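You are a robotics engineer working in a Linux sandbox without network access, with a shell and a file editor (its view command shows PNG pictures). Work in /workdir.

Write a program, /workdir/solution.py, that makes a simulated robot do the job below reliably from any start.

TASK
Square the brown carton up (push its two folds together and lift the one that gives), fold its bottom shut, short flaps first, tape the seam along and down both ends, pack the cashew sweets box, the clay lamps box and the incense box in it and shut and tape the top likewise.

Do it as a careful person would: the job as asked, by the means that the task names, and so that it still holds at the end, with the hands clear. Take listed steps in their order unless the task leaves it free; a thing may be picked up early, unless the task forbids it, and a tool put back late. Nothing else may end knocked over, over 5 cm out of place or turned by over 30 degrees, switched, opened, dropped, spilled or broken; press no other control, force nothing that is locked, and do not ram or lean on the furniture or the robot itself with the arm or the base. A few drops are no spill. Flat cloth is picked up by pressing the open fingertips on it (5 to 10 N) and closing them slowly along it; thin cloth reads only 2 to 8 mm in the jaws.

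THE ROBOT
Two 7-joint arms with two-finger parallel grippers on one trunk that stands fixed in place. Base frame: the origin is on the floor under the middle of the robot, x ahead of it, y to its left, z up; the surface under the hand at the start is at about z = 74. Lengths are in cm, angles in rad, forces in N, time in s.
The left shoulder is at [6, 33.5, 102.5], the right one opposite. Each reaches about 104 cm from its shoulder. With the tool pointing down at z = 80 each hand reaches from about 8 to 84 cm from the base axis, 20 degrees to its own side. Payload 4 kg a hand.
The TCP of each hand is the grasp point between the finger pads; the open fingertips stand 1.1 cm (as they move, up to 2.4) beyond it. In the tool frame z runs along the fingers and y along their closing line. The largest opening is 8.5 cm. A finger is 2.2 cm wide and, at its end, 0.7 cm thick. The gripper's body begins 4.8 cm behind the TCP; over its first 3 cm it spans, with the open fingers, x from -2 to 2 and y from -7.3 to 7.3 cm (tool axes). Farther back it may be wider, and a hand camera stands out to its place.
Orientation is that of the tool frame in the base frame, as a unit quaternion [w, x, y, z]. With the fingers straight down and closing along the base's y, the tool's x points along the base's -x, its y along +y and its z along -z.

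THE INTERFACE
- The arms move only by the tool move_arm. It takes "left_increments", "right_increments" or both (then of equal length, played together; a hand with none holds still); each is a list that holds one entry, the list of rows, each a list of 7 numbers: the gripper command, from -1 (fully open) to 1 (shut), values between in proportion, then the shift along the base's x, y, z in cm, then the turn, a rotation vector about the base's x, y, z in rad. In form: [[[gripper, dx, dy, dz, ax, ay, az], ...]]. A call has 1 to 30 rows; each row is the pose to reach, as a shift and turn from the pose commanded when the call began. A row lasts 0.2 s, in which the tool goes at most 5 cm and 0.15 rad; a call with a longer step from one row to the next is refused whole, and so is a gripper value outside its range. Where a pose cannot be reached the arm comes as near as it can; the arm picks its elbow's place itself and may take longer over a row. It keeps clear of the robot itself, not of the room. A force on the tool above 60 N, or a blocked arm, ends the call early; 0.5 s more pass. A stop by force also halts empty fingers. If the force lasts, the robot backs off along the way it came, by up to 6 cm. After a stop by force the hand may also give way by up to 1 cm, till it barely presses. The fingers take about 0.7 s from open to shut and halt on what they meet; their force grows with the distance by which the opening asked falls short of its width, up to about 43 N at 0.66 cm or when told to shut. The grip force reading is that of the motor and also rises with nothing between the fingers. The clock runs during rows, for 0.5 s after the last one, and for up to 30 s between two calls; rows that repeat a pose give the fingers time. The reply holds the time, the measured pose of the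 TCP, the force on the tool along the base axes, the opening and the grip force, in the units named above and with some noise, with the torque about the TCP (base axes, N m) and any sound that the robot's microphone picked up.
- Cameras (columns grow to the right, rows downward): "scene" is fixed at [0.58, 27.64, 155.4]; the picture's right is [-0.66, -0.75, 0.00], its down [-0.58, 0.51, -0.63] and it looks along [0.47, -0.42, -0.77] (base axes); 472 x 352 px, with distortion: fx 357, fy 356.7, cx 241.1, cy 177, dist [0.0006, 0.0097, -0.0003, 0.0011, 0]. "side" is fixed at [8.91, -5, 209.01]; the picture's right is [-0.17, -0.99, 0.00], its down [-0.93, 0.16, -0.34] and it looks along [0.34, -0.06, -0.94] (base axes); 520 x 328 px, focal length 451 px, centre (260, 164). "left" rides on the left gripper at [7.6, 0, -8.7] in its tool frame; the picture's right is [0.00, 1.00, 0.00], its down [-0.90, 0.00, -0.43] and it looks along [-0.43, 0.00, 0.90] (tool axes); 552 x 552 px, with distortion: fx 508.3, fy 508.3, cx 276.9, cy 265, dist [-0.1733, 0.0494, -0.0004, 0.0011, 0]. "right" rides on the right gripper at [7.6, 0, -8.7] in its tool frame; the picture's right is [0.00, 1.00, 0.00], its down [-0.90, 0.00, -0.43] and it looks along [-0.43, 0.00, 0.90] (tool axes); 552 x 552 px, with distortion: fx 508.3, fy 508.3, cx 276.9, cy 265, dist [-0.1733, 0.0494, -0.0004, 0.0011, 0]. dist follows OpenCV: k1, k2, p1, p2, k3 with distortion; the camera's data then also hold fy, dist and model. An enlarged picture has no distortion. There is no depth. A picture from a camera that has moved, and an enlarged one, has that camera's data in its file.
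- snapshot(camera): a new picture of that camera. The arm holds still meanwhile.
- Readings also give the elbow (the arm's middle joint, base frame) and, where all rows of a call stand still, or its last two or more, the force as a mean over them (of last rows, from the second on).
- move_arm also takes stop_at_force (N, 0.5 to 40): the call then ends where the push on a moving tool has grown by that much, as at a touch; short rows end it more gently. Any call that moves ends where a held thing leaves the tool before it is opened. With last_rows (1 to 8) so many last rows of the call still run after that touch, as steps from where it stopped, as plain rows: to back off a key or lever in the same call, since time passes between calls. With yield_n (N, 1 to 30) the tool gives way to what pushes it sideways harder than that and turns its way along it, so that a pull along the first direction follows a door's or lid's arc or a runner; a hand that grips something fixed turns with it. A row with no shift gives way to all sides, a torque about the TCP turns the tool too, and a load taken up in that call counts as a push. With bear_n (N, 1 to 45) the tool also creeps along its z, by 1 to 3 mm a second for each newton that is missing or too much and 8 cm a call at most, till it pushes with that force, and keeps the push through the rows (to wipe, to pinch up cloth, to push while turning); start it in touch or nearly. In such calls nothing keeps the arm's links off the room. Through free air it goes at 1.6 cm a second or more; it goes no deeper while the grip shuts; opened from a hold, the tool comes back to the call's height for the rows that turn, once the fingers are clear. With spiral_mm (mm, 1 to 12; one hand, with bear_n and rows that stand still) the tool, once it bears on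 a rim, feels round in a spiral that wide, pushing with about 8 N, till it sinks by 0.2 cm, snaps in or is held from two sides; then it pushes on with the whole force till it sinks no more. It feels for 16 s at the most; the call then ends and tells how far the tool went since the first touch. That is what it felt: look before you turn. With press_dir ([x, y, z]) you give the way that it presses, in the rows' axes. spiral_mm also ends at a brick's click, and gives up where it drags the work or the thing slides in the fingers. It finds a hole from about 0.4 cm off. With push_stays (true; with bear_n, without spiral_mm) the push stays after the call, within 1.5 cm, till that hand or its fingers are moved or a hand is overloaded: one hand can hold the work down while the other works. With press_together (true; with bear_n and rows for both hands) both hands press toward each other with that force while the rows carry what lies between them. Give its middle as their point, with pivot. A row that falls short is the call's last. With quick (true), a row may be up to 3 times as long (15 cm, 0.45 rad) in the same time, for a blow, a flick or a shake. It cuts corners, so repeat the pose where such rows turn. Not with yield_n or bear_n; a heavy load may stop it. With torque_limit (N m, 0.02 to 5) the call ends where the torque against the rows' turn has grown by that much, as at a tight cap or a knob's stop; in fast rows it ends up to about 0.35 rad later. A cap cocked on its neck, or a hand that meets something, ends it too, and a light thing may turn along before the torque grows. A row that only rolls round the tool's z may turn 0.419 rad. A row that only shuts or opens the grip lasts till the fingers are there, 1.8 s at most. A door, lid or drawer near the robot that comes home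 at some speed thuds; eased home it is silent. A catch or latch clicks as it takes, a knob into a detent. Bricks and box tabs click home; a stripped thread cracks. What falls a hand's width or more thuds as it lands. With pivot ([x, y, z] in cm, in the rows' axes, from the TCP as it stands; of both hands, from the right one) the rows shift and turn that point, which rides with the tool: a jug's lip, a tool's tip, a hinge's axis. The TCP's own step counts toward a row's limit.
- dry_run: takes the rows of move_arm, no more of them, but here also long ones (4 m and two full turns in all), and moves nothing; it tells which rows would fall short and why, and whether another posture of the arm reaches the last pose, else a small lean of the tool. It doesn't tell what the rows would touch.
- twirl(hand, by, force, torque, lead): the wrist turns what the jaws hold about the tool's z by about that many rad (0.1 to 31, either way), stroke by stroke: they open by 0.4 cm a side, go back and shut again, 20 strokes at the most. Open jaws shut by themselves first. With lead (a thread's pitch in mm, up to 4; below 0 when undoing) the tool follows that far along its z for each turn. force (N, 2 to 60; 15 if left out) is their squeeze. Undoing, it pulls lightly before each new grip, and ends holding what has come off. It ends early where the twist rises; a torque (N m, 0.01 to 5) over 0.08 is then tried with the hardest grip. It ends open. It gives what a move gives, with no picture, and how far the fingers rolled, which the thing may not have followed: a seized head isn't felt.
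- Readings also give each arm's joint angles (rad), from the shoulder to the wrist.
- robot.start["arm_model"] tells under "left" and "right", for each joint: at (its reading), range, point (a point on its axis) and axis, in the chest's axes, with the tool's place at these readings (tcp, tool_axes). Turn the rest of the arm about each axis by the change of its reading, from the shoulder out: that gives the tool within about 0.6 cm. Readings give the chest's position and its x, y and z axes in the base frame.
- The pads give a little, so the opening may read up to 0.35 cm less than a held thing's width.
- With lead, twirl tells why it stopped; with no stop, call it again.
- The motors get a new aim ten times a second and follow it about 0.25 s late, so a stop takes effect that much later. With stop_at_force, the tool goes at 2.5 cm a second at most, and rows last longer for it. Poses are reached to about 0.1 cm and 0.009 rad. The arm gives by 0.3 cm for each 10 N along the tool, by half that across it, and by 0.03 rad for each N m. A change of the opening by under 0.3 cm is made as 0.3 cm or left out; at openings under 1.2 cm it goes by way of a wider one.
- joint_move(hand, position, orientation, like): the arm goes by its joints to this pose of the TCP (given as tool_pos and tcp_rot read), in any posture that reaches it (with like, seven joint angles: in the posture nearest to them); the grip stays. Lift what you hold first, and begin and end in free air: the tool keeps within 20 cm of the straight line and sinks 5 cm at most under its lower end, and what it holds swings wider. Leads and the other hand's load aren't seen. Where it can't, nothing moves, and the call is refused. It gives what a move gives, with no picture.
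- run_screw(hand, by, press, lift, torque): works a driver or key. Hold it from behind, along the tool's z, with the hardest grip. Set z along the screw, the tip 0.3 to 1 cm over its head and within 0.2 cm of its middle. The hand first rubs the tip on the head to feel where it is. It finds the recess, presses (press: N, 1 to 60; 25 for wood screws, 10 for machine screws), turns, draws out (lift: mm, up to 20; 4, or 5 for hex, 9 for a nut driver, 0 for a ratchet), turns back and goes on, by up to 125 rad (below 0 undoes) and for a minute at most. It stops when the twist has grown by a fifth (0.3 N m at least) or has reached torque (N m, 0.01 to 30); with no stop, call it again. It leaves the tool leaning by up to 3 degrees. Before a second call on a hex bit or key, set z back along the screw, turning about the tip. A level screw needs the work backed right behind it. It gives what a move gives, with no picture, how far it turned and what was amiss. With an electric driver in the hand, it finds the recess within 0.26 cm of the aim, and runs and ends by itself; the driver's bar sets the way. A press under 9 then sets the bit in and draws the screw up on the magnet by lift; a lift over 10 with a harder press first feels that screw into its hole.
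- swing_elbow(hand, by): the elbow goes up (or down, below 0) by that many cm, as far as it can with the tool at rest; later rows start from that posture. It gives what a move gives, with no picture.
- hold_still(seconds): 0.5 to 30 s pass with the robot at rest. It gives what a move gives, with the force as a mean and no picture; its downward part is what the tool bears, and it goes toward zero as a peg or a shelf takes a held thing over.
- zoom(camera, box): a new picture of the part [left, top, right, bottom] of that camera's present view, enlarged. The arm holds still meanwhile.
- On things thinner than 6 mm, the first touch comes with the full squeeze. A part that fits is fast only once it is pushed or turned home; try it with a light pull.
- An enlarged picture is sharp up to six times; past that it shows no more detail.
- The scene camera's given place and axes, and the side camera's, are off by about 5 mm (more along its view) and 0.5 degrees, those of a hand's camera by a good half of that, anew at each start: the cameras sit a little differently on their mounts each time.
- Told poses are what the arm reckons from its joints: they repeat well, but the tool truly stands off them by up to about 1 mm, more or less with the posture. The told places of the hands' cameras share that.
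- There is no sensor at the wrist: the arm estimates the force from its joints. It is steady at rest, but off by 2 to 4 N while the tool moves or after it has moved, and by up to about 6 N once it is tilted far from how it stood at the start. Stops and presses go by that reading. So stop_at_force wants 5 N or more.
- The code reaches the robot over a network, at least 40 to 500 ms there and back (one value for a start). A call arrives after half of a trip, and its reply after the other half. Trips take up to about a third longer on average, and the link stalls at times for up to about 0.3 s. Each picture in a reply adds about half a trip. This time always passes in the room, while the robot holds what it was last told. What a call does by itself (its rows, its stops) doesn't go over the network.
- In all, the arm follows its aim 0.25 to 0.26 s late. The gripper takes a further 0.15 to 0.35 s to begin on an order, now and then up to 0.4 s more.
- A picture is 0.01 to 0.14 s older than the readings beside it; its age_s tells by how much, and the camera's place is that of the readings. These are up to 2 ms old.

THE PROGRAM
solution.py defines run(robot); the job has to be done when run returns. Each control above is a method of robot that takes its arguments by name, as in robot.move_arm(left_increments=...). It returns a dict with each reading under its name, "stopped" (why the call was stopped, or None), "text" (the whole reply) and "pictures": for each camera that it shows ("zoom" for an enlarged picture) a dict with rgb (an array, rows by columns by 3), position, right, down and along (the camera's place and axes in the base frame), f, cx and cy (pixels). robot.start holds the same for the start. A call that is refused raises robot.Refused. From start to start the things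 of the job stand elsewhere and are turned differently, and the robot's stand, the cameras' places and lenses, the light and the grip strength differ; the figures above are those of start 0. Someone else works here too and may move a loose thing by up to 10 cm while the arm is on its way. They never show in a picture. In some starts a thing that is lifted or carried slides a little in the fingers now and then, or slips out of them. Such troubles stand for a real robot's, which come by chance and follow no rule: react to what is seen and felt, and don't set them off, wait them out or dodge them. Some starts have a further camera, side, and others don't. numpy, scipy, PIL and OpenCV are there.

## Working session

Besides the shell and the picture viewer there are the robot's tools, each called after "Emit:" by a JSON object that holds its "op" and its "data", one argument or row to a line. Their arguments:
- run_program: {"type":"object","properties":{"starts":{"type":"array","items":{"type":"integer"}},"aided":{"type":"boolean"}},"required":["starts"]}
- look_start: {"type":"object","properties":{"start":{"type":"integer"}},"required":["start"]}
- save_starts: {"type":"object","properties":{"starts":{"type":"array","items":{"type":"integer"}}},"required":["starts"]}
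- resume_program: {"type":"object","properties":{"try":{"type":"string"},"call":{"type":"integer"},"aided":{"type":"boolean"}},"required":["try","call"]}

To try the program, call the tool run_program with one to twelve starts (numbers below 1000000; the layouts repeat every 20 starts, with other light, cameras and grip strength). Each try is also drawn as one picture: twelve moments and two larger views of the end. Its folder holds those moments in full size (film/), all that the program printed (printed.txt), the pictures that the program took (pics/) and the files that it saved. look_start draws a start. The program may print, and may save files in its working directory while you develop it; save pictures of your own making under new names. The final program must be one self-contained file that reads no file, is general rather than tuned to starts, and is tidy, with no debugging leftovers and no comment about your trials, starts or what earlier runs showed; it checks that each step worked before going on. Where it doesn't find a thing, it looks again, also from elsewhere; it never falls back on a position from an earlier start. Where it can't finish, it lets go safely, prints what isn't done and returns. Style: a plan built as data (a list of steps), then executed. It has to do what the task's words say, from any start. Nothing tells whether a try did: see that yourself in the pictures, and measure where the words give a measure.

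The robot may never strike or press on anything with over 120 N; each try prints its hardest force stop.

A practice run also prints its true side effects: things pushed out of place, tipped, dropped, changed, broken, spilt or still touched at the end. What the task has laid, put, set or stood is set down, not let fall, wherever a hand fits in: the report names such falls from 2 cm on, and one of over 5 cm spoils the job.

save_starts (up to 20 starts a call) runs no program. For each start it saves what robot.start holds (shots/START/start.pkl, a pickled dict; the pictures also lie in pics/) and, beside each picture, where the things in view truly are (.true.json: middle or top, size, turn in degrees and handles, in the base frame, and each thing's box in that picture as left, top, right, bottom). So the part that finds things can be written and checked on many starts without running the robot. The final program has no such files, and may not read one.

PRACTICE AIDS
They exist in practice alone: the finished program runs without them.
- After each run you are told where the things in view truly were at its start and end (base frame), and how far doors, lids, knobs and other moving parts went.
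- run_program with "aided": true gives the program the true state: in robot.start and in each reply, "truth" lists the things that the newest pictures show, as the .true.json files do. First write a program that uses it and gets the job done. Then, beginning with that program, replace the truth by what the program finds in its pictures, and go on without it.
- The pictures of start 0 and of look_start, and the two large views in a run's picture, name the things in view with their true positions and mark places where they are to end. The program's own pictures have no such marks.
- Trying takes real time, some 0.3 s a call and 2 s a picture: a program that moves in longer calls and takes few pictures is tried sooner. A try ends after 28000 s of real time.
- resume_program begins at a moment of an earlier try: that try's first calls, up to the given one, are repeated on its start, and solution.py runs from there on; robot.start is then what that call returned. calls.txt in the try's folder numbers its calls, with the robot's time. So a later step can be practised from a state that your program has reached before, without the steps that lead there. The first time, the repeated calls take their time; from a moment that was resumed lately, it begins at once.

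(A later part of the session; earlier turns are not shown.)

Emit:
{"op": "run_program", "data": {
  "starts": [120,121,122,123,124,125,126,127,128,129,130,131]
}}

```text
start 120: the program ran to its end; ended at 716 s after 351 calls; force stops 0; side effects: none; picture: runs/077_start120/film.png
truly, at the start (base frame, cm): brown carton middle [47.0, -16.0, 74.2], turned -76.0 degrees; cashew sweets box middle [37.5, 16.9, 75.7], turned -133.0 degrees; brown carton inside top [42.7, -17.1, 82.8], turned -76.0 degrees; clay lamps box middle [51.1, 7.3, 75.9], turned 71.0 degrees; incense box middle [65.8, 12.4, 75.2], turned 57.0 degrees; brown carton back wall middle [51.0, -32.5, 75.2], turned to 178.0 degrees (shut 90.0, open 0.0); brown carton left wall middle [46.2, -12.6, 74.9], turned to 2.0 degrees (shut 90.0, open 0.0); brown carton back top flap middle [60.2, -30.3, 75.2], turned to 0.0 degrees (shut 90.0, open 0.0); brown carton back bottom flap middle [41.9, -34.8, 75.2], turned to 0.0 degrees (shut 90.0, open 0.0); brown carton front top flap middle [56.1, -13.8, 74.2], turned to 0.0 degrees (shut 90.0, open 0.0); brown carton right wall middle [51.9, -36.0, 74.5], turned to 2.0 degrees (shut 90.0, open 0.0); brown carton front bottom flap middle [37.9, -18.3, 74.2], turned to 0.0 degrees (shut 90.0, open 0.0); brown carton left top flap middle [54.9, -10.5, 74.9], turned to 0.0 degrees (shut 90.0, open 0.0); brown carton left bottom flap middle [37.4, -14.7, 74.9], turned to 0.0 degrees (shut 90.0, open 0.0); brown carton right top flap middle [60.6, -33.8, 74.5], turned to -0.0 degrees (shut 90.0, open 0.0); brown carton right bottom flap middle [43.1, -38.1, 74.5], turned to -0.0 degrees (shut 90.0, open 0.0)
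truly, at the end (base frame, cm): brown carton middle [53.7, -10.2, 79.2], turned -92.0 degrees; cashew sweets box middle [44.8, -18.7, 76.4], turned 178.0 degrees; brown carton inside top [45.0, -9.9, 74.8], turned -92.0 degrees; clay lamps box middle [45.2, -5.4, 76.6], turned 178.0 degrees; incense box middle [44.8, -11.9, 75.7], turned -2.0 degrees; brown carton left top flap middle [45.4, -2.1, 83.9], turned to 90.0 degrees (shut 90.0, open 0.0); brown carton right top flap middle [44.7, -17.8, 83.9], turned to 90.0 degrees (shut 90.0, open 0.0); brown carton right wall middle [44.6, -22.1, 79.2], turned to 89.5 degrees (shut 90.0, open 0.0); brown carton left wall middle [45.5, 2.3, 79.2], turned to 89.5 degrees (shut 90.0, open 0.0); brown carton back top flap middle [40.7, -9.8, 84.3], turned to 90.2 degrees (shut 90.0, open 0.0); brown carton front top flap middle [49.4, -10.0, 84.3], turned to 90.2 degrees (shut 90.0, open 0.0); brown carton left bottom flap middle [45.4, -2.1, 74.5], turned to 89.7 degrees (shut 90.0, open 0.0); brown carton back wall middle [36.4, -9.6, 79.2], turned to 90.5 degrees (shut 90.0, open 0.0); red tape gun middle [49.4, -60.5, 76.9], turned 10.0 degrees; brown carton back bottom flap middle [40.7, -9.8, 74.2], turned to 90.0 degrees (shut 90.0, open 0.0); brown carton front bottom flap middle [49.4, -10.0, 74.2], turned to 90.0 degrees (shut 90.0, open 0.0)
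truly, parts that move: brown carton back wall turns from 90 (shut) to 0 (open) degrees: 178 at the start, 45.9 to 178 on the way, 90.5 at the end; brown carton left wall turns from 90 (shut) to 0 (open) degrees: 2 at the start, 2 to 134.1 on the way, 89.5 at the end; brown carton back top flap turns from 90 (shut) to 0 (open) degrees: 0 at the start, 0 to 90.3 on the way, 90.2 at the end; brown carton back bottom flap turns from 90 (shut) to 0 (open) degrees: 0 at the start, -1.5 to 90.3 on the way, 90 at the end; brown carton front top flap turns from 90 (shut) to 0 (open) degrees: 0 at the start, -1 to 90.3 on the way, 90.2 at the end; brown carton right wall turns from 90 (shut) to 0 (open) degrees: 2 at the start, 2 to 134.1 on the way, 89.5 at the end; brown carton front bottom flap turns from 90 (shut) to 0 (open) degrees: 0 at the start, -2.5 to 90.3 on the way, 90 at the end; brown carton left top flap turns from 90 (shut) to 0 (open) degrees: 0 at the start, 0 to 90 on the way, 90 at the end
The carton is packed and taped.

start 121: the program ran to its end; ended at 808 s after 361 calls; force stops 0; side effects: none; picture: runs/077_start121/film.png
truly, at the start (base frame, cm): brown carton middle [40.1, -16.2, 74.2], turned -65.0 degrees; cashew sweets box middle [32.2, 14.6, 75.7], turned -78.0 degrees; brown carton inside top [36.0, -18.1, 82.8], turned -65.0 degrees; clay lamps box middle [43.4, 11.9, 75.9], turned -61.0 degrees; incense box middle [56.7, 13.3, 75.2], turned -124.0 degrees; brown carton back top flap middle [55.7, -27.8, 75.2], turned to 0.0 degrees (shut 90.0, open 0.0); brown carton back wall middle [47.2, -31.7, 75.2], turned to 178.0 degrees (shut 90.0, open 0.0); brown carton right top flap middle [56.8, -31.1, 74.5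], turned to -0.0 degrees (shut 90.0, open 0.0); brown carton right wall middle [48.7, -34.9, 74.5], turned to 2.0 degrees (shut 90.0, open 0.0); brown carton front top flap middle [48.6, -12.3, 74.2], turned to 0.0 degrees (shut 90.0, open 0.0); brown carton left top flap middle [46.8, -9.3, 74.9], turned to 0.0 degrees (shut 90.0, open 0.0); brown carton left wall middle [38.6, -13.0, 74.9], turned to 2.0 degrees (shut 90.0, open 0.0); brown carton back bottom flap middle [38.7, -35.6, 75.2], turned to 0.0 degrees (shut 90.0, open 0.0); brown carton right bottom flap middle [40.5, -38.6, 74.5], turned to -0.0 degrees (shut 90.0, open 0.0); brown carton front bottom flap middle [31.6, -20.1, 74.2], turned to 0.0 degrees (shut 90.0, open 0.0); brown carton left bottom flap middle [30.5, -16.8, 74.9], turned to 0.0 degrees (shut 90.0, open 0.0)
truly, at the end (base frame, cm): brown carton middle [51.7, -10.3, 79.2], turned -92.0 degrees; cashew sweets box middle [42.8, -18.7, 76.4], turned -1.0 degrees; brown carton inside top [43.1, -10.1, 74.8], turned -92.0 degrees; clay lamps box middle [43.2, -5.4, 76.6], turned -3.0 degrees; incense box middle [43.1, -11.8, 75.7], turned 179.0 degrees; brown carton left top flap middle [43.3, -2.3, 83.9], turned to 90.0 degrees (shut 90.0, open 0.0); brown carton right top flap middle [42.8, -18.0, 83.9], turned to 90.0 degrees (shut 90.0, open 0.0); brown carton left wall middle [43.4, 2.1, 79.2], turned to 89.4 degrees (shut 90.0, open 0.0); brown carton right wall middle [42.7, -22.3, 79.2], turned to 89.4 degrees (shut 90.0, open 0.0); brown carton back top flap middle [38.7, -10.1, 84.3], turned to 90.2 degrees (shut 90.0, open 0.0); red tape gun middle [44.5, -56.1, 76.9], turned 12.0 degrees; brown carton front top flap middle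 [47.4, -10.2, 84.3], turned to 90.2 degrees (shut 90.0, open 0.0); brown carton left bottom flap middle [43.3, -2.3, 74.5], turned to 89.7 degrees (shut 90.0, open 0.0); brown carton back wall middle [34.4, -9.9, 79.2], turned to 90.6 degrees (shut 90.0, open 0.0); brown carton back bottom flap middle [38.7, -10.1, 74.2], turned to 90.0 degrees (shut 90.0, open 0.0); brown carton front bottom flap middle [47.4, -10.2, 74.2], turned to 90.0 degrees (shut 90.0, open 0.0)
truly, parts that move: brown carton back top flap turns from 90 (shut) to 0 (open) degrees: 0 at the start, -0.1 to 90.3 on the way, 90.2 at the end; brown carton back wall turns from 90 (shut) to 0 (open) degrees: 178 at the start, 45.6 to 178 on the way, 90.6 at the end; brown carton right top flap turns from 90 (shut) to 0 (open) degrees: -0 at the start, -0 to 97.4 on the way, 90 at the end; brown carton right wall turns from 90 (shut) to 0 (open) degrees: 2 at the start, 2 to 134.4 on the way, 89.4 at the end; brown carton front top flap turns from 90 (shut) to 0 (open) degrees: 0 at the start, -1 to 90.3 on the way, 90.2 at the end; brown carton left top flap turns from 90 (shut) to 0 (open) degrees: 0 at the start, 0 to 90 on the way, 90 at the end; brown carton left wall turns from 90 (shut) to 0 (open) degrees: 2 at the start, 2 to 134.4 on the way, 89.4 at the end; brown carton back bottom flap turns from 90 (shut) to 0 (open) degrees: 0 at the start, -1.4 to 90.3 on the way, 90 at the end
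take the tape gun for the top: the tape gun slipped out of the fingers
The carton is packed and taped.

start 122: the program ran to its end; ended at 847 s after 377 calls; force stops 0; side effects: none; picture: runs/077_start122/film.png
truly, at the start (base frame, cm): brown carton middle [45.9, -14.9, 74.2], turned -92.0 degrees; cashew sweets box middle [41.8, 14.9, 75.7], turned -55.0 degrees; brown carton inside top [41.5, -14.7, 82.8], turned -92.0 degrees; clay lamps box middle [57.6, 9.2, 75.9], turned -94.0 degrees; incense box middle [73.8, 2.4, 75.2], turned -87.0 degrees; brown carton back top flap middle [54.8, -32.1, 75.2], turned to 0.0 degrees (shut 90.0, open 0.0); brown carton back wall middle [45.4, -31.9, 75.2], turned to 178.0 degrees (shut 90.0, open 0.0); brown carton back bottom flap middle [36.0, -31.6, 75.2], turned to 0.0 degrees (shut 90.0, open 0.0); red tape gun middle [53.9, -55.6, 76.9], turned 10.0 degrees; brown carton front top flap middle [55.3, -15.2, 74.2], turned to 0.0 degrees (shut 90.0, open 0.0); brown carton left top flap middle [55.0, -11.6, 74.9], turned to 0.0 degrees (shut 90.0, open 0.0); brown carton left wall middle [46.0, -11.4, 74.9], turned to 2.0 degrees (shut 90.0, open 0.0); brown carton front bottom flap middle [36.5, -14.6, 74.2], turned to 0.0 degrees (shut 90.0, open 0.0); brown carton left bottom flap middle [37.0, -11.1, 74.9], turned to 0.0 degrees (shut 90.0, open 0.0)
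truly, at the end (base frame, cm): brown carton middle [54.7, -10.6, 79.2], turned -92.0 degrees; cashew sweets box middle [45.6, -19.0, 76.4], turned -3.0 degrees; brown carton inside top [46.1, -10.2, 74.8], turned -92.0 degrees; clay lamps box middle [46.2, -5.5, 76.6], turned -3.0 degrees; incense box middle [46.1, -12.0, 75.7], turned -2.0 degrees; brown carton right top flap middle [45.7, -18.2, 83.9], turned to 89.9 degrees (shut 90.0, open 0.0); brown carton left top flap middle [46.4, -2.4, 83.9], turned to 89.9 degrees (shut 90.0, open 0.0); brown carton right wall middle [45.5, -22.5, 79.2], turned to 89.5 degrees (shut 90.0, open 0.0); brown carton left wall middle [46.6, 1.9, 79.2], turned to 89.5 degrees (shut 90.0, open 0.0); brown carton back top flap middle [41.7, -10.2, 84.3], turned to 90.2 degrees (shut 90.0, open 0.0); brown carton front top flap middle [50.4, -10.4, 84.3], turned to 90.2 degrees (shut 90.0, open 0.0); brown carton left bottom flap middle [46.4, -2.4, 74.5], turned to 89.7 degrees (shut 90.0, open 0.0); red tape gun middle [53.8, -55.5, 76.9], turned 11.0 degrees; brown carton back wall middle [37.4, -10.0, 79.2], turned to 90.5 degrees (shut 90.0, open 0.0); brown carton back bottom flap middle [41.7, -10.2, 74.2], turned to 90.0 degrees (shut 90.0, open 0.0); brown carton front bottom flap middle [50.4, -10.4, 74.2], turned to 90.0 degrees (shut 90.0, open 0.0)
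truly, parts that move: brown carton back top flap turns from 90 (shut) to 0 (open) degrees: 0 at the start, 0 to 90.3 on the way, 90.2 at the end; brown carton back wall turns from 90 (shut) to 0 (open) degrees: 178 at the start, 46.1 to 178 on the way, 90.5 at the end; brown carton back bottom flap turns from 90 (shut) to 0 (open) degrees: 0 at the start, -1.4 to 90.3 on the way, 90 at the end; brown carton front top flap turns from 90 (shut) to 0 (open) degrees: 0 at the start, -1.1 to 90.3 on the way, 90.2 at the end; brown carton left top flap turns from 90 (shut) to 0 (open) degrees: 0 at the start, 0 to 90 on the way, 89.9 at the end; brown carton left wall turns from 90 (shut) to 0 (open) degrees: 2 at the start, 2 to 133.9 on the way, 89.5 at the end; brown carton front bottom flap turns from 90 (shut) to 0 (open) degrees: 0 at the start, 0 to 90.3 on the way, 90 at the end; brown carton left bottom flap turns from 90 (shut) to 0 (open) degrees: 0 at the start, 0 to 90 on the way, 89.7 at the end
pack the cashew sweets box: the cashew sweets box slipped out of the fingers
The carton is packed and taped.

start 123: the program ran to its end; ended at 842 s after 352 calls; force stops 0; side effects: none; picture: runs/077_start123/film.png
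truly, at the start (base frame, cm): brown carton middle [45.3, -13.4, 74.2], turned -116.0 degrees; cashew sweets box middle [30.7, 21.1, 75.7], turned 53.0 degrees; brown carton inside top [41.3, -11.4, 82.8], turned -116.0 degrees; clay lamps box middle [42.5, 15.7, 75.9], turned -79.0 degrees; incense box middle [60.7, 7.0, 75.2], turned -154.0 degrees; brown carton back top flap middle [46.2, -32.8, 75.2], turned to 0.0 degrees (shut 90.0, open 0.0); brown carton back wall middle [37.8, -28.6, 75.2], turned to 178.0 degrees (shut 90.0, open 0.0); brown carton front top flap middle [53.7, -17.5, 74.2], turned to 0.0 degrees (shut 90.0, open 0.0); brown carton left top flap middle [54.9, -14.2, 74.9], turned to 0.0 degrees (shut 90.0, open 0.0); brown carton back bottom flap middle [29.4, -24.5, 75.2], turned to 0.0 degrees (shut 90.0, open 0.0); brown carton left wall middle [46.8, -10.2, 74.9], turned to 2.0 degrees (shut 90.0, open 0.0); carton leaflet middle [77.3, -27.8, 87.3], turned -79.0 degrees; brown carton front bottom flap middle [36.9, -9.3, 74.2], turned to 0.0 degrees (shut 90.0, open 0.0); brown carton left bottom flap middle [38.7, -6.3, 74.9], turned to 0.0 degrees (shut 90.0, open 0.0); red tape gun middle [43.9, -55.6, 76.9], turned 10.0 degrees
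truly, at the end (base frame, cm): brown carton middle [51.8, -10.9, 79.2], turned -92.0 degrees; cashew sweets box middle [42.8, -19.1, 76.4], turned -2.0 degrees; brown carton inside top [43.2, -10.6, 74.8], turned -92.0 degrees; clay lamps box middle [43.2, -5.5, 76.6], turned -3.0 degrees; incense box middle [43.1, -12.1, 75.7], turned 179.0 degrees; brown carton right top flap middle [43.0, -18.3, 83.9], turned to 89.9 degrees (shut 90.0, open 0.0); brown carton left top flap middle [43.3, -2.5, 83.9], turned to 89.9 degrees (shut 90.0, open 0.0); brown carton right wall middle [42.7, -22.6, 79.2], turned to 91.4 degrees (shut 90.0, open 0.0); brown carton left wall middle [43.6, 1.8, 79.2], turned to 91.4 degrees (shut 90.0, open 0.0); red tape gun middle [44.0, -55.2, 76.9], turned 10.0 degrees; brown carton back top flap middle [38.8, -10.0, 84.3], turned to 90.2 degrees (shut 90.0, open 0.0); brown carton front top flap middle [47.5, -10.8, 84.3], turned to 90.2 degrees (shut 90.0, open 0.0); brown carton left bottom flap middle [43.3, -2.5, 74.5], turned to 89.7 degrees (shut 90.0, open 0.0); brown carton back wall middle [34.5, -9.9, 79.2], turned to 88.6 degrees (shut 90.0, open 0.0); brown carton back bottom flap middle [38.8, -10.0, 74.2], turned to 90.0 degrees (shut 90.0, open 0.0); brown carton front bottom flap middle [47.5, -10.8, 74.2], turned to 90.0 degrees (shut 90.0, open 0.0)
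truly, parts that move: brown carton back top flap turns from 90 (shut) to 0 (open) degrees: 0 at the start, -0.1 to 90.3 on the way, 90.2 at the end; brown carton back wall turns from 90 (shut) to 0 (open) degrees: 178 at the start, 46.2 to 178 on the way, 88.6 at the end; brown carton front top flap turns from 90 (shut) to 0 (open) degrees: 0 at the start, -0.9 to 90.3 on the way, 90.2 at the end; brown carton left top flap turns from 90 (shut) to 0 (open) degrees: 0 at the start, 0 to 90 on the way, 89.9 at the end; brown carton back bottom flap turns from 90 (shut) to 0 (open) degrees: 0 at the start, -1.4 to 90.3 on the way, 90 at the end; brown carton left wall turns from 90 (shut) to 0 (open) degrees: 2 at the start, 2 to 133.8 on the way, 91.4 at the end; brown carton front bottom flap turns from 90 (shut) to 0 (open) degrees: 0 at the start, -3.5 to 90.3 on the way, 90 at the end; brown carton left bottom flap turns from 90 (shut) to 0 (open) degrees: 0 at the start, 0 to 94 on the way, 89.7 at the end
The carton is packed and taped.

start 124: the program ran to its end; ended at 188 s after 193 calls; force stops 0; side effects: gift carton back is still touched; gift carton left is still touched; picture: runs/077_start124/film.png
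truly, at the start (base frame, cm): brown carton middle [46.4, -15.9, 74.2], turned -7.0 degrees; cashew sweets box middle [39.9, 23.5, 75.7], turned -108.0 degrees; brown carton inside top [45.8, -20.3, 82.8], turned -7.0 degrees; clay lamps box middle [51.5, 13.5, 75.9], turned 64.0 degrees; incense box middle [71.3, 14.9, 75.2], turned -1.0 degrees; brown carton left bottom flap middle [41.8, -24.4, 74.9], turned to 0.0 degrees (shut 90.0, open 0.0); brown carton front bottom flap middle [45.2, -25.2, 74.2], turned to 0.0 degrees (shut 90.0, open 0.0); brown carton left wall middle [42.9, -15.5, 74.9], turned to 2.0 degrees (shut 90.0, open 0.0); brown carton back bottom flap middle [62.1, -27.3, 75.2], turned to 0.0 degrees (shut 90.0, open 0.0); brown carton back wall middle [63.2, -18.0, 75.2], turned to 178.0 degrees (shut 90.0, open 0.0); brown carton right bottom flap middle [65.6, -27.3, 74.5], turned to -0.0 degrees (shut 90.0, open 0.0); brown carton left top flap middle [44.0, -6.5, 74.9], turned to 0.0 degrees (shut 90.0, open 0.0); brown carton front top flap middle [47.5, -6.6, 74.2], turned to 0.0 degrees (shut 90.0, open 0.0); brown carton back top flap middle [64.4, -8.6, 75.2], turned to 0.0 degrees (shut 90.0, open 0.0); red tape gun middle [53.9, -55.6, 76.9], turned 10.0 degrees; carton leaflet middle [86.8, -31.1, 87.3], turned -91.0 degrees
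truly, at the end (base frame, cm): brown carton middle [50.5, -29.6, 106.3], turned -87.0 degrees; cashew sweets box middle [42.0, 26.5, 75.7], turned -90.0 degrees; clay lamps box middle [52.5, 25.0, 75.9], turned -90.0 degrees; incense box middle [71.3, 14.9, 75.2], turned -1.0 degrees; brown carton left wall middle [50.2, -18.2, 120.3], turned to 119.6 degrees (shut 90.0, open 0.0); brown carton right wall middle [51.4, -40.0, 109.7], turned to 119.6 degrees (shut 90.0, open 0.0); brown carton left top flap middle [59.2, -17.5, 119.9], turned to 0.2 degrees (shut 90.0, open 0.0); brown carton right bottom flap middle [42.5, -40.7, 110.1], turned to -0.0 degrees (shut 90.0, open 0.0); brown carton left bottom flap middle [41.3, -18.9, 120.7], turned to -0.0 degrees (shut 90.0, open 0.0); brown carton right top flap middle [60.4, -39.3, 109.3], turned to -0.0 degrees (shut 90.0, open 0.0); brown carton back wall middle [51.2, -28.6, 123.6], turned to 60.4 degrees (shut 90.0, open 0.0); brown carton back bottom flap middle [41.8, -29.3, 124.0], turned to 0.4 degrees (shut 90.0, open 0.0); brown carton back top flap middle [60.5, -27.9, 123.2], turned to -0.0 degrees (shut 90.0, open 0.0); brown carton front bottom flap middle [41.1, -30.3, 106.8], turned to 0.0 degrees (shut 90.0, open 0.0); brown carton front top flap middle [59.8, -28.8, 105.9], turned to 0.0 degrees (shut 90.0, open 0.0); red tape gun middle [53.9, -55.6, 76.9], turned 10.0 degrees
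truly, parts that move: brown carton left bottom flap turns from 90 (shut) to 0 (open) degrees: 0 at the start, 0 to 0 on the way, -0 at the end; brown carton front bottom flap turns from 90 (shut) to 0 (open) degrees: 0 at the start, 0 to 0 on the way, 0 at the end; brown carton left wall turns from 90 (shut) to 0 (open) degrees: 2 at the start, 2 to 123.3 on the way, 119.6 at the end; brown carton back bottom flap turns from 90 (shut) to 0 (open) degrees: 0 at the start, 0 to 0.5 on the way, 0.4 at the end; brown carton back wall turns from 90 (shut) to 0 (open) degrees: 178 at the start, 56.7 to 178 on the way, 60.4 at the end; brown carton right bottom flap turns from 90 (shut) to 0 (open) degrees: -0 at the start, -0.1 to -0 on the way, -0 at the end; brown carton left top flap turns from 90 (shut) to 0 (open) degrees: 0 at the start, 0 to 0.3 on the way, 0.2 at the end; brown carton front top flap turns from 90 (shut) to 0 (open) degrees: 0 at the start, 0 to 0 on the way, 0 at the end
square the carton up: the right fold does not give
square the carton up: the carton does not rest as it should
square the carton up: it has not worked, so it is done again
lay the flat carton straight: the flat carton is not to be seen
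lay the flat carton straight: the flat carton is not to be seen
lay the flat carton straight: the flat carton is not to be seen
lay the flat carton straight: the flat carton is not to be seen
lay the flat carton straight: the flat carton is not to be seen
lay the flat carton straight: the flat carton is not to be seen
lay the flat carton straight: the flat carton is not to be seen
lay the flat carton straight: the flat carton is not to be seen
Not done: lay the flat carton straight; square the carton up; stand it bottom up; fold the bottom flaps, short ones first; turn the bottom seam to the tape gun; take the tape gun for the bottom; tape the bottom seam; put the tape gun back after the bottom; turn the taped bottom straight; check the ends of the bottom tape; lay it on its side; stand it upright; pack the cashew sweets box; slide it aside; pack the clay lamps box; pack the incense box; fold the top flaps, short ones first; turn the top seam to the tape gun; take the tape gun for the top; tape the top seam; put the tape gun back after the top; turn the taped top straight; check the ends of the top tape

start 125: the program ran to its end; ended at 731 s after 343 calls; force stops 0; side effects: none; picture: runs/077_start125/film.png
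truly, at the start (base frame, cm): brown carton middle [40.8, -17.3, 74.2], turned -109.0 degrees; cashew sweets box middle [27.4, 13.7, 75.7], turned -60.0 degrees; brown carton inside top [36.6, -15.9, 82.8], turned -109.0 degrees; clay lamps box middle [37.4, 5.0, 75.9], turned -89.0 degrees; incense box middle [47.5, 12.6, 75.2], turned -105.0 degrees; brown carton back top flap middle [44.1, -36.5, 75.2], turned to 0.0 degrees (shut 90.0, open 0.0); brown carton back wall middle [35.2, -33.4, 75.2], turned to 178.0 degrees (shut 90.0, open 0.0); brown carton front top flap middle [49.7, -20.4, 74.2], turned to 0.0 degrees (shut 90.0, open 0.0); brown carton left top flap middle [50.4, -17.0, 74.9], turned to 0.0 degrees (shut 90.0, open 0.0); carton leaflet middle [69.5, -20.3, 87.3], turned -107.0 degrees; brown carton left wall middle [42.0, -14.0, 74.9], turned to 2.0 degrees (shut 90.0, open 0.0); brown carton back bottom flap middle [26.3, -30.3, 75.2], turned to 0.0 degrees (shut 90.0, open 0.0); brown carton front bottom flap middle [31.9, -14.3, 74.2], turned to 0.0 degrees (shut 90.0, open 0.0); brown carton left bottom flap middle [33.5, -11.1, 74.9], turned to 0.0 degrees (shut 90.0, open 0.0); red tape gun middle [38.9, -60.6, 76.9], turned 10.0 degrees
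truly, at the end (base frame, cm): brown carton middle [46.7, -10.2, 79.2], turned -92.0 degrees; cashew sweets box middle [37.5, -18.5, 76.4], turned -2.0 degrees; brown carton inside top [38.1, -9.8, 74.8], turned -92.0 degrees; clay lamps box middle [38.2, -5.1, 76.6], turned -3.0 degrees; incense box middle [37.9, -11.6, 75.7], turned -2.0 degrees; brown carton right top flap middle [37.7, -17.7, 83.9], turned to 90.0 degrees (shut 90.0, open 0.0); brown carton left top flap middle [38.4, -2.0, 83.9], turned to 90.0 degrees (shut 90.0, open 0.0); brown carton right wall middle [37.5, -22.0, 79.2], turned to 89.8 degrees (shut 90.0, open 0.0); brown carton left wall middle [38.5, 2.3, 79.2], turned to 89.8 degrees (shut 90.0, open 0.0); brown carton back top flap middle [33.7, -9.7, 84.3], turned to 90.2 degrees (shut 90.0, open 0.0); brown carton front top flap middle [42.4, -10.0, 84.3], turned to 90.2 degrees (shut 90.0, open 0.0); brown carton left bottom flap middle [38.4, -2.0, 74.5], turned to 89.7 degrees (shut 90.0, open 0.0); brown carton back wall middle [29.4, -9.5, 79.2], turned to 90.2 degrees (shut 90.0, open 0.0); red tape gun middle [38.8, -60.5, 76.9], turned 10.0 degrees; brown carton back bottom flap middle [33.7, -9.7, 74.2], turned to 90.0 degrees (shut 90.0, open 0.0); brown carton front bottom flap middle [42.4, -10.0, 74.2], turned to 90.0 degrees (shut 90.0, open 0.0)
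truly, parts that move: brown carton back top flap turns from 90 (shut) to 0 (open) degrees: 0 at the start, 0 to 90.3 on the way, 90.2 at the end; brown carton back wall turns from 90 (shut) to 0 (open) degrees: 178 at the start, 45.8 to 178 on the way, 90.2 at the end; brown carton front top flap turns from 90 (shut) to 0 (open) degrees: 0 at the start, -1.9 to 90.3 on the way, 90.2 at the end; brown carton left top flap turns from 90 (shut) to 0 (open) degrees: 0 at the start, 0 to 90 on the way, 90 at the end; brown carton left wall turns from 90 (shut) to 0 (open) degrees: 2 at the start, 2 to 134.2 on the way, 89.8 at the end; brown carton back bottom flap turns from 90 (shut) to 0 (open) degrees: 0 at the start, -1.4 to 90.3 on the way, 90 at the end; brown carton front bottom flap turns from 90 (shut) to 0 (open) degrees: 0 at the start, 0 to 90.3 on the way, 90 at the end; brown carton left bottom flap turns from 90 (shut) to 0 (open) degrees: 0 at the start, 0 to 90 on the way, 89.7 at the end
The carton is packed and taped.

start 126: the program ran to its end; ended at 752 s after 364 calls; force stops 0; side effects: none; picture: runs/077_start126/film.png
truly, at the start (base frame, cm): brown carton middle [42.8, -15.0, 74.2], turned -64.0 degrees; cashew sweets box middle [35.2, 16.2, 75.7], turned 87.0 degrees; brown carton inside top [38.8, -16.9, 82.8], turned -64.0 degrees; clay lamps box middle [44.3, 9.7, 75.9], turned -92.0 degrees; incense box middle [57.4, 11.8, 75.2], turned 20.0 degrees; brown carton back bottom flap middle [41.7, -34.3, 75.2], turned to 0.0 degrees (shut 90.0, open 0.0); brown carton back wall middle [50.1, -30.3, 75.2], turned to 178.0 degrees (shut 90.0, open 0.0); brown carton right bottom flap middle [43.5, -37.3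, 74.5], turned to -0.0 degrees (shut 90.0, open 0.0); brown carton right wall middle [51.7, -33.5, 74.5], turned to 2.0 degrees (shut 90.0, open 0.0); brown carton back top flap middle [58.6, -26.2, 75.2], turned to 0.0 degrees (shut 90.0, open 0.0); brown carton right top flap middle [59.8, -29.6, 74.5], turned to -0.0 degrees (shut 90.0, open 0.0); brown carton front bottom flap middle [34.3, -19.0, 74.2], turned to 0.0 degrees (shut 90.0, open 0.0); brown carton left bottom flap middle [33.2, -15.7, 74.9], turned to 0.0 degrees (shut 90.0, open 0.0); brown carton left wall middle [41.3, -11.8, 74.9], turned to 2.0 degrees (shut 90.0, open 0.0); brown carton left top flap middle [49.4, -7.9, 74.9], turned to 0.0 degrees (shut 90.0, open 0.0); brown carton front top flap middle [51.3, -10.9, 74.2], turned to 0.0 degrees (shut 90.0, open 0.0)
truly, at the end (base frame, cm): brown carton middle [52.0, -10.5, 79.2], turned -93.0 degrees; cashew sweets box middle [42.9, -19.0, 76.4], turned 177.0 degrees; brown carton inside top [43.3, -10.1, 74.8], turned -93.0 degrees; clay lamps box middle [43.5, -5.3, 76.6], turned -4.0 degrees; incense box middle [43.1, -11.8, 75.7], turned -2.0 degrees; brown carton left top flap middle [43.7, -2.2, 83.9], turned to 89.9 degrees (shut 90.0, open 0.0); brown carton right top flap middle [42.9, -18.0, 83.9], turned to 89.9 degrees (shut 90.0, open 0.0); brown carton right wall middle [42.7, -22.3, 79.2], turned to 89.8 degrees (shut 90.0, open 0.0); brown carton left wall middle [43.9, 2.1, 79.2], turned to 89.8 degrees (shut 90.0, open 0.0); brown carton back top flap middle [39.0, -9.9, 84.3], turned to 90.2 degrees (shut 90.0, open 0.0); brown carton front top flap middle [47.7, -10.3, 84.3], turned to 90.2 degrees (shut 90.0, open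 0.0); brown carton left bottom flap middle [43.7, -2.2, 74.5], turned to 89.7 degrees (shut 90.0, open 0.0); red tape gun middle [44.2, -60.3, 76.9], turned 11.0 degrees; brown carton back wall middle [34.7, -9.7, 79.2], turned to 90.2 degrees (shut 90.0, open 0.0); brown carton back bottom flap middle [39.0, -9.9, 74.2], turned to 90.0 degrees (shut 90.0, open 0.0); brown carton front bottom flap middle [47.7, -10.3, 74.2], turned to 90.0 degrees (shut 90.0, open 0.0)
truly, parts that move: brown carton back bottom flap turns from 90 (shut) to 0 (open) degrees: 0 at the start, -1.5 to 90.3 on the way, 90 at the end; brown carton back wall turns from 90 (shut) to 0 (open) degrees: 178 at the start, 45 to 178 on the way, 90.2 at the end; brown carton right bottom flap turns from 90 (shut) to 0 (open) degrees: -0 at the start, -0 to 99.5 on the way, 89.7 at the end; brown carton right wall turns from 90 (shut) to 0 (open) degrees: 2 at the start, 2 to 135 on the way, 89.8 at the end; brown carton back top flap turns from 90 (shut) to 0 (open) degrees: 0 at the start, 0 to 90.3 on the way, 90.2 at the end; brown carton right top flap turns from 90 (shut) to 0 (open) degrees: -0 at the start, -0 to 98.1 on the way, 89.9 at the end; brown carton front bottom flap turns from 90 (shut) to 0 (open) degrees: 0 at the start, -3.5 to 90.3 on the way, 90 at the end; brown carton left bottom flap turns from 90 (shut) to 0 (open) degrees: 0 at the start, 0 to 94.8 on the way, 89.7 at the end
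pack the incense box: the fingers met something above the incense box
The carton is packed and taped.

start 127: the program ran to its end; ended at 936 s after 389 calls; force stops 0; side effects: none; picture: runs/077_start127/film.png
truly, at the start (base frame, cm): brown carton middle [43.9, -15.2, 74.2], turned -85.0 degrees; cashew sweets box middle [32.3, 13.5, 75.7], turned -102.0 degrees; brown carton inside top [39.5, -15.6, 82.8], turned -85.0 degrees; clay lamps box middle [43.6, 14.7, 75.9], turned -98.0 degrees; incense box middle [58.7, 16.4, 75.2], turned -18.0 degrees; brown carton back wall middle [45.4, -32.2, 75.2], turned to 178.0 degrees (shut 90.0, open 0.0); brown carton back top flap middle [54.7, -31.4, 75.2], turned to 0.0 degrees (shut 90.0, open 0.0); brown carton front top flap middle [53.2, -14.4, 74.2], turned to 0.0 degrees (shut 90.0, open 0.0); brown carton left top flap middle [52.6, -11.0, 74.9], turned to 0.0 degrees (shut 90.0, open 0.0); brown carton left wall middle [43.6, -11.7, 74.9], turned to 2.0 degrees (shut 90.0, open 0.0); brown carton right top flap middle [54.6, -34.9, 74.5], turned to -0.0 degrees (shut 90.0, open 0.0); brown carton right wall middle [45.7, -35.7, 74.5], turned to 2.0 degrees (shut 90.0, open 0.0); brown carton back bottom flap middle [36.0, -33.0, 75.2], turned to 0.0 degrees (shut 90.0, open 0.0); brown carton front bottom flap middle [34.5, -16.1, 74.2], turned to 0.0 degrees (shut 90.0, open 0.0); brown carton left bottom flap middle [34.6, -12.5, 74.9], turned to 0.0 degrees (shut 90.0, open 0.0); brown carton right bottom flap middle [36.7, -36.4, 74.5], turned to -0.0 degrees (shut 90.0, open 0.0)
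truly, at the end (base frame, cm): brown carton middle [51.7, -10.5, 79.2], turned -92.0 degrees; cashew sweets box middle [42.5, -18.9, 76.4], turned -2.0 degrees; brown carton inside top [43.0, -10.2, 74.8], turned -92.0 degrees; clay lamps box middle [43.1, -5.5, 76.6], turned -2.0 degrees; incense box middle [42.8, -12.0, 75.7], turned -1.0 degrees; brown carton right top flap middle [42.7, -18.1, 83.9], turned to 89.9 degrees (shut 90.0, open 0.0); brown carton left top flap middle [43.3, -2.4, 83.9], turned to 89.9 degrees (shut 90.0, open 0.0); brown carton right wall middle [42.5, -22.4, 79.2], turned to 89.6 degrees (shut 90.0, open 0.0); brown carton left wall middle [43.4, 1.9, 79.2], turned to 89.6 degrees (shut 90.0, open 0.0); red tape gun middle [44.1, -55.4, 76.9], turned 11.0 degrees; brown carton back top flap middle [38.6, -10.1, 84.3], turned to 90.2 degrees (shut 90.0, open 0.0); brown carton front top flap middle [47.4, -10.4, 84.3], turned to 90.2 degrees (shut 90.0, open 0.0); brown carton left bottom flap middle [43.3, -2.4, 74.5], turned to 89.7 degrees (shut 90.0, open 0.0); brown carton back wall middle [34.3, -9.9, 79.2], turned to 90.4 degrees (shut 90.0, open 0.0); brown carton back bottom flap middle [38.6, -10.1, 74.2], turned to 90.0 degrees (shut 90.0, open 0.0); brown carton front bottom flap middle [47.4, -10.4, 74.2], turned to 90.0 degrees (shut 90.0, open 0.0)
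truly, parts that move: brown carton back wall turns from 90 (shut) to 0 (open) degrees: 178 at the start, 45.4 to 178 on the way, 90.4 at the end; brown carton back top flap turns from 90 (shut) to 0 (open) degrees: 0 at the start, -0.1 to 90.3 on the way, 90.2 at the end; brown carton front top flap turns from 90 (shut) to 0 (open) degrees: 0 at the start, -0.9 to 90.3 on the way, 90.2 at the end; brown carton left top flap turns from 90 (shut) to 0 (open) degrees: 0 at the start, 0 to 90 on the way, 89.9 at the end; brown carton left wall turns from 90 (shut) to 0 (open) degrees: 2 at the start, 2 to 134.6 on the way, 89.6 at the end; brown carton right top flap turns from 90 (shut) to 0 (open) degrees: -0 at the start, -0 to 97.9 on the way, 89.9 at the end; brown carton right wall turns from 90 (shut) to 0 (open) degrees: 2 at the start, 2 to 134.6 on the way, 89.6 at the end; brown carton back bottom flap turns from 90 (shut) to 0 (open) degrees: 0 at the start, -1.4 to 90.3 on the way, 90 at the end
pack the cashew sweets box: the cashew sweets box slipped out of the fingers
put the tape gun back after the top: the tape gun slipped out of the fingers
The carton is packed and taped.

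start 128: the program ran to its end; ended at 757 s after 385 calls; force stops 0; side effects: none; picture: runs/077_start128/film.png
truly, at the start (base frame, cm): brown carton middle [57.7, -19.7, 74.2], turned -78.0 degrees; cashew sweets box middle [45.3, 2.1, 75.7], turned -40.0 degrees; brown carton inside top [53.3, -20.6, 82.8], turned -78.0 degrees; clay lamps box middle [48.7, 17.5, 75.9], turned 151.0 degrees; incense box middle [67.1, 9.6, 75.2], turned -179.0 degrees; brown carton back bottom flap middle [52.2, -38.3, 75.2], turned to 0.0 degrees (shut 90.0, open 0.0); brown carton back wall middle [61.3, -36.3, 75.2], turned to 178.0 degrees (shut 90.0, open 0.0); brown carton front bottom flap middle [48.5, -21.7, 74.2], turned to 0.0 degrees (shut 90.0, open 0.0); brown carton left bottom flap middle [48.1, -18.2, 74.9], turned to 0.0 degrees (shut 90.0, open 0.0); brown carton back top flap middle [70.5, -34.2, 75.2], turned to 0.0 degrees (shut 90.0, open 0.0); brown carton left wall middle [56.9, -16.2, 74.9], turned to 2.0 degrees (shut 90.0, open 0.0); red tape gun middle [58.9, -60.6, 76.9], turned 10.0 degrees; brown carton front top flap middle [66.8, -17.7, 74.2], turned to 0.0 degrees (shut 90.0, open 0.0); brown carton left top flap middle [65.7, -14.3, 74.9], turned to 0.0 degrees (shut 90.0, open 0.0)
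truly, at the end (base frame, cm): brown carton middle [59.9, -10.3, 79.2], turned -92.0 degrees; cashew sweets box middle [51.0, -18.6, 76.4], turned -2.0 degrees; brown carton inside top [51.2, -9.9, 74.8], turned -92.0 degrees; clay lamps box middle [51.4, -5.3, 76.6], turned 178.0 degrees; incense box middle [51.0, -11.8, 75.7], turned 178.0 degrees; brown carton left top flap middle [51.6, -2.1, 83.9], turned to 89.9 degrees (shut 90.0, open 0.0); brown carton right top flap middle [50.9, -17.8, 83.9], turned to 89.9 degrees (shut 90.0, open 0.0); brown carton left wall middle [51.7, 2.3, 79.2], turned to 89.7 degrees (shut 90.0, open 0.0); brown carton right wall middle [50.7, -22.1, 79.2], turned to 89.7 degrees (shut 90.0, open 0.0); brown carton back top flap middle [46.8, -9.8, 84.3], turned to 90.2 degrees (shut 90.0, open 0.0); brown carton front top flap middle [55.6, -10.1, 84.3], turned to 90.2 degrees (shut 90.0, open 0.0); brown carton left bottom flap middle [51.5, -2.1, 74.5], turned to 89.7 degrees (shut 90.0, open 0.0); brown carton back wall middle [42.5, -9.6, 79.2], turned to 90.3 degrees (shut 90.0, open 0.0); red tape gun middle [59.2, -60.6, 76.9], turned 10.0 degrees; brown carton back bottom flap middle [46.8, -9.8, 74.2], turned to 90.0 degrees (shut 90.0, open 0.0); brown carton front bottom flap middle [55.6, -10.1, 74.2], turned to 90.0 degrees (shut 90.0, open 0.0)
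truly, parts that move: brown carton back bottom flap turns from 90 (shut) to 0 (open) degrees: 0 at the start, -1.4 to 90.3 on the way, 90 at the end; brown carton back wall turns from 90 (shut) to 0 (open) degrees: 178 at the start, 45.9 to 178 on the way, 90.3 at the end; brown carton front bottom flap turns from 90 (shut) to 0 (open) degrees: 0 at the start, -0.9 to 90.3 on the way, 90 at the end; brown carton left bottom flap turns from 90 (shut) to 0 (open) degrees: 0 at the start, 0 to 90 on the way, 89.7 at the end; brown carton back top flap turns from 90 (shut) to 0 (open) degrees: 0 at the start, 0 to 90.3 on the way, 90.2 at the end; brown carton left wall turns from 90 (shut) to 0 (open) degrees: 2 at the start, 2 to 134.1 on the way, 89.7 at the end; brown carton front top flap turns from 90 (shut) to 0 (open) degrees: 0 at the start, -1.2 to 90.3 on the way, 90.2 at the end; brown carton left top flap turns from 90 (shut) to 0 (open) degrees: 0 at the start, 0 to 90 on the way, 89.9 at the end
take the tape gun for the bottom: the tape gun slipped out of the fingers
take the tape gun for the top: the tape gun slipped out of the fingers
The carton is packed and taped.

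start 129: the program ran to its end; ended at 691 s after 345 calls; force stops 0; side effects: none; picture: runs/077_start129/film.png
truly, at the start (base frame, cm): brown carton middle [50.0, -20.4, 74.2], turned -89.0 degrees; cashew sweets box middle [36.0, 3.8, 75.7], turned -113.0 degrees; brown carton inside top [45.5, -20.5, 82.8], turned -89.0 degrees; clay lamps box middle [48.5, 19.9, 75.9], turned 72.0 degrees; incense box middle [60.7, 13.7, 75.2], turned 125.0 degrees; brown carton back bottom flap middle [40.8, -37.5, 75.2], turned to 0.0 degrees (shut 90.0, open 0.0); brown carton back wall middle [50.2, -37.4, 75.2], turned to 178.0 degrees (shut 90.0, open 0.0); brown carton right bottom flap middle [41.2, -41.1, 74.5], turned to -0.0 degrees (shut 90.0, open 0.0); brown carton front bottom flap middle [40.6, -20.6, 74.2], turned to 0.0 degrees (shut 90.0, open 0.0); brown carton right wall middle [50.2, -41.0, 74.5], turned to 2.0 degrees (shut 90.0, open 0.0); brown carton left bottom flap middle [40.9, -17.0, 74.9], turned to 0.0 degrees (shut 90.0, open 0.0); brown carton left wall middle [49.9, -16.9, 74.9], turned to 2.0 degrees (shut 90.0, open 0.0); brown carton back top flap middle [59.5, -37.3, 75.2], turned to 0.0 degrees (shut 90.0, open 0.0); brown carton right top flap middle [59.2, -40.8, 74.5], turned to -0.0 degrees (shut 90.0, open 0.0); brown carton front top flap middle [59.3, -20.3, 74.2], turned to 0.0 degrees (shut 90.0, open 0.0); brown carton left top flap middle [58.9, -16.8, 74.9], turned to 0.0 degrees (shut 90.0, open 0.0)
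truly, at the end (base frame, cm): brown carton middle [53.7, -10.3, 79.2], turned -92.0 degrees; cashew sweets box middle [44.7, -18.7, 76.4], turned 178.0 degrees; brown carton inside top [45.1, -9.9, 74.8], turned -92.0 degrees; clay lamps box middle [45.0, -5.4, 76.6], turned 178.0 degrees; incense box middle [45.0, -11.9, 75.7], turned 178.0 degrees; brown carton right top flap middle [44.7, -17.8, 83.9], turned to 89.9 degrees (shut 90.0, open 0.0); brown carton left top flap middle [45.4, -2.1, 83.9], turned to 89.9 degrees (shut 90.0, open 0.0); brown carton right wall middle [44.5, -22.1, 79.2], turned to 89.8 degrees (shut 90.0, open 0.0); brown carton left wall middle [45.6, 2.2, 79.2], turned to 89.8 degrees (shut 90.0, open 0.0); brown carton back top flap middle [40.7, -9.8, 84.3], turned to 90.2 degrees (shut 90.0, open 0.0); brown carton front top flap middle [49.4, -10.1, 84.3], turned to 90.2 degrees (shut 90.0, open 0.0); brown carton left bottom flap middle [45.4, -2.1, 74.5], turned to 89.7 degrees (shut 90.0, open 0.0); brown carton back wall middle [36.4, -9.6, 79.2], turned to 90.2 degrees (shut 90.0, open 0.0); red tape gun middle [48.8, -60.5, 76.9], turned 10.0 degrees; brown carton back bottom flap middle [40.7, -9.8, 74.2], turned to 90.0 degrees (shut 90.0, open 0.0); brown carton front bottom flap middle [49.4, -10.1, 74.2], turned to 90.0 degrees (shut 90.0, open 0.0)
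truly, parts that move: brown carton back bottom flap turns from 90 (shut) to 0 (open) degrees: 0 at the start, -1.4 to 90.3 on the way, 90 at the end; brown carton back wall turns from 90 (shut) to 0 (open) degrees: 178 at the start, 46.1 to 178 on the way, 90.2 at the end; brown carton right bottom flap turns from 90 (shut) to 0 (open) degrees: -0 at the start, -0 to 98.8 on the way, 89.7 at the end; brown carton front bottom flap turns from 90 (shut) to 0 (open) degrees: 0 at the start, -3.5 to 90.3 on the way, 90 at the end; brown carton right wall turns from 90 (shut) to 0 (open) degrees: 2 at the start, 2 to 133.9 on the way, 89.8 at the end; brown carton left bottom flap turns from 90 (shut) to 0 (open) degrees: 0 at the start, 0 to 94.2 on the way, 89.7 at the end; brown carton left wall turns from 90 (shut) to 0 (open) degrees: 2 at the start, 2 to 133.9 on the way, 89.8 at the end; brown carton back top flap turns from 90 (shut) to 0 (open) degrees: 0 at the start, -0.4 to 90.3 on the way, 90.2 at the end
The carton is packed and taped.

start 130: the program ran to its end; ended at 738 s after 371 calls; force stops 0; side effects: none; picture: runs/077_start130/film.png
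truly, at the start (base frame, cm): brown carton middle [58.1, -21.9, 74.2], turned -85.0 degrees; cashew sweets box middle [45.3, 12.6, 75.7], turned 93.0 degrees; brown carton inside top [53.6, -22.2, 82.8], turned -85.0 degrees; clay lamps box middle [55.1, 4.0, 75.9], turned -104.0 degrees; incense box middle [70.8, 8.2, 75.2], turned 45.0 degrees; brown carton front bottom flap middle [48.7, -22.6, 74.2], turned to 0.0 degrees (shut 90.0, open 0.0); brown carton left bottom flap middle [48.8, -19.1, 74.9], turned to 0.0 degrees (shut 90.0, open 0.0); brown carton back bottom flap middle [50.1, -39.6, 75.2], turned to 0.0 degrees (shut 90.0, open 0.0); brown carton left wall middle [57.8, -18.4, 74.9], turned to 2.0 degrees (shut 90.0, open 0.0); brown carton back wall middle [59.4, -38.8, 75.2], turned to 178.0 degrees (shut 90.0, open 0.0); brown carton left top flap middle [66.8, -17.7, 74.9], turned to 0.0 degrees (shut 90.0, open 0.0); brown carton front top flap middle [67.4, -21.1, 74.2], turned to 0.0 degrees (shut 90.0, open 0.0); brown carton back top flap middle [68.8, -38.1, 75.2], turned to 0.0 degrees (shut 90.0, open 0.0); red tape gun middle [53.9, -60.6, 76.9], turned 10.0 degrees
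truly, at the end (base frame, cm): brown carton middle [54.8, -10.3, 79.2], turned -92.0 degrees; cashew sweets box middle [45.7, -18.7, 76.4], turned 178.0 degrees; brown carton inside top [46.2, -9.9, 74.8], turned -92.0 degrees; clay lamps box middle [46.2, -5.4, 76.6], turned -2.0 degrees; incense box middle [46.0, -11.9, 75.7], turned -2.0 degrees; brown carton right top flap middle [45.8, -17.9, 83.9], turned to 90.0 degrees (shut 90.0, open 0.0); brown carton left top flap middle [46.5, -2.1, 83.9], turned to 90.0 degrees (shut 90.0, open 0.0); brown carton right wall middle [45.7, -22.2, 79.2], turned to 89.6 degrees (shut 90.0, open 0.0); brown carton left wall middle [46.6, 2.2, 79.2], turned to 89.6 degrees (shut 90.0, open 0.0); brown carton back top flap middle [41.8, -9.9, 84.3], turned to 90.2 degrees (shut 90.0, open 0.0); brown carton front top flap middle [50.5, -10.1, 84.3], turned to 90.2 degrees (shut 90.0, open 0.0); brown carton left bottom flap middle [46.5, -2.1, 74.5], turned to 89.7 degrees (shut 90.0, open 0.0); brown carton back wall middle [37.5, -9.7, 79.2], turned to 90.4 degrees (shut 90.0, open 0.0); red tape gun middle [54.1, -60.4, 76.9], turned 10.0 degrees; brown carton back bottom flap middle [41.8, -9.9, 74.2], turned to 90.0 degrees (shut 90.0, open 0.0); brown carton front bottom flap middle [50.5, -10.1, 74.2], turned to 90.0 degrees (shut 90.0, open 0.0)
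truly, parts that move: brown carton front bottom flap turns from 90 (shut) to 0 (open) degrees: 0 at the start, -3.4 to 90.3 on the way, 90 at the end; brown carton left bottom flap turns from 90 (shut) to 0 (open) degrees: 0 at the start, 0 to 94.4 on the way, 89.7 at the end; brown carton back bottom flap turns from 90 (shut) to 0 (open) degrees: 0 at the start, -1.4 to 90.3 on the way, 90 at the end; brown carton left wall turns from 90 (shut) to 0 (open) degrees: 2 at the start, 2 to 134.3 on the way, 89.6 at the end; brown carton back wall turns from 90 (shut) to 0 (open) degrees: 178 at the start, 45.7 to 178 on the way, 90.4 at the end; brown carton left top flap turns from 90 (shut) to 0 (open) degrees: 0 at the start, 0 to 90 on the way, 90 at the end; brown carton front top flap turns from 90 (shut) to 0 (open) degrees: 0 at the start, -1 to 90.3 on the way, 90.2 at the end; brown carton back top flap turns from 90 (shut) to 0 (open) degrees: 0 at the start, -0.1 to 90.3 on the way, 90.2 at the end
clear the work site: the incense box slipped out of the fingers
pack the cashew sweets box: the cashew sweets box slipped out of the fingers
The carton is packed and taped.

start 131: the program ran to its end; ended at 794 s after 359 calls; force stops 0; side effects: none; picture: runs/077_start131/film.png
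truly, at the start (base frame, cm): brown carton middle [41.5, -21.5, 74.2], turned -90.0 degrees; cashew sweets box middle [34.1, 9.2, 75.7], turned -104.0 degrees; brown carton inside top [37.0, -21.5, 82.8], turned -90.0 degrees; clay lamps box middle [41.2, -5.3, 75.9], turned 8.0 degrees; incense box middle [50.1, 12.5, 75.2], turned 137.0 degrees; brown carton back wall middle [41.5, -38.5, 75.2], turned to 178.0 degrees (shut 90.0, open 0.0); brown carton back top flap middle [50.9, -38.5, 75.2], turned to 0.0 degrees (shut 90.0, open 0.0); brown carton right wall middle [41.5, -42.0, 74.5], turned to 2.0 degrees (shut 90.0, open 0.0); brown carton back bottom flap middle [32.1, -38.5, 75.2], turned to 0.0 degrees (shut 90.0, open 0.0); brown carton left wall middle [41.5, -18.0, 74.9], turned to 2.0 degrees (shut 90.0, open 0.0); brown carton left bottom flap middle [32.5, -18.0, 74.9], turned to 0.0 degrees (shut 90.0, open 0.0); brown carton right top flap middle [50.5, -42.0, 74.5], turned to -0.0 degrees (shut 90.0, open 0.0); brown carton right bottom flap middle [32.5, -42.0, 74.5], turned to -0.0 degrees (shut 90.0, open 0.0); brown carton left top flap middle [50.5, -18.0, 74.9], turned to 0.0 degrees (shut 90.0, open 0.0); brown carton front top flap middle [50.9, -21.5, 74.2], turned to 0.0 degrees (shut 90.0, open 0.0); brown carton front bottom flap middle [32.1, -21.5, 74.2], turned to 0.0 degrees (shut 90.0, open 0.0)
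truly, at the end (base frame, cm): brown carton middle [51.8, -10.5, 79.2], turned -93.0 degrees; cashew sweets box middle [42.7, -18.7, 76.4], turned -2.0 degrees; brown carton inside top [43.1, -10.1, 74.8], turned -93.0 degrees; clay lamps box middle [43.4, -5.4, 76.6], turned -3.0 degrees; incense box middle [43.0, -11.8, 75.7], turned 178.0 degrees; brown carton right top flap middle [42.8, -18.0, 83.9], turned to 89.9 degrees (shut 90.0, open 0.0); brown carton left top flap middle [43.5, -2.3, 83.9], turned to 89.9 degrees (shut 90.0, open 0.0); brown carton right wall middle [42.5, -22.3, 79.2], turned to 89.8 degrees (shut 90.0, open 0.0); brown carton left wall middle [43.7, 2.1, 79.2], turned to 89.8 degrees (shut 90.0, open 0.0); brown carton back top flap middle [38.8, -9.9, 84.3], turned to 90.2 degrees (shut 90.0, open 0.0); brown carton front top flap middle [47.5, -10.3, 84.3], turned to 90.2 degrees (shut 90.0, open 0.0); brown carton left bottom flap middle [43.5, -2.3, 74.5], turned to 89.7 degrees (shut 90.0, open 0.0); brown carton back wall middle [34.5, -9.7, 79.2], turned to 90.2 degrees (shut 90.0, open 0.0); brown carton back bottom flap middle [38.8, -9.9, 74.2], turned to 90.0 degrees (shut 90.0, open 0.0); brown carton front bottom flap middle [47.5, -10.3, 74.2], turned to 90.0 degrees (shut 90.0, open 0.0); red tape gun middle [44.0, -65.4, 76.9], turned 11.0 degrees
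truly, parts that move: brown carton back wall turns from 90 (shut) to 0 (open) degrees: 178 at the start, 46 to 178 on the way, 90.2 at the end; brown carton back top flap turns from 90 (shut) to 0 (open) degrees: 0 at the start, -0.2 to 90.3 on the way, 90.2 at the end; brown carton right wall turns from 90 (shut) to 0 (open) degrees: 2 at the start, 2 to 134 on the way, 89.8 at the end; brown carton back bottom flap turns from 90 (shut) to 0 (open) degrees: 0 at the start, -1.4 to 90.3 on the way, 90 at the end; brown carton left wall turns from 90 (shut) to 0 (open) degrees: 2 at the start, 2 to 134 on the way, 89.8 at the end; brown carton left bottom flap turns from 90 (shut) to 0 (open) degrees: 0 at the start, 0 to 93.9 on the way, 89.7 at the end; brown carton right top flap turns from 90 (shut) to 0 (open) degrees: -0 at the start, -0 to 99 on the way, 89.9 at the end; brown carton right bottom flap turns from 90 (shut) to 0 (open) degrees: -0 at the start, -0 to 100.1 on the way, 89.7 at the end
The carton is packed and taped.
```

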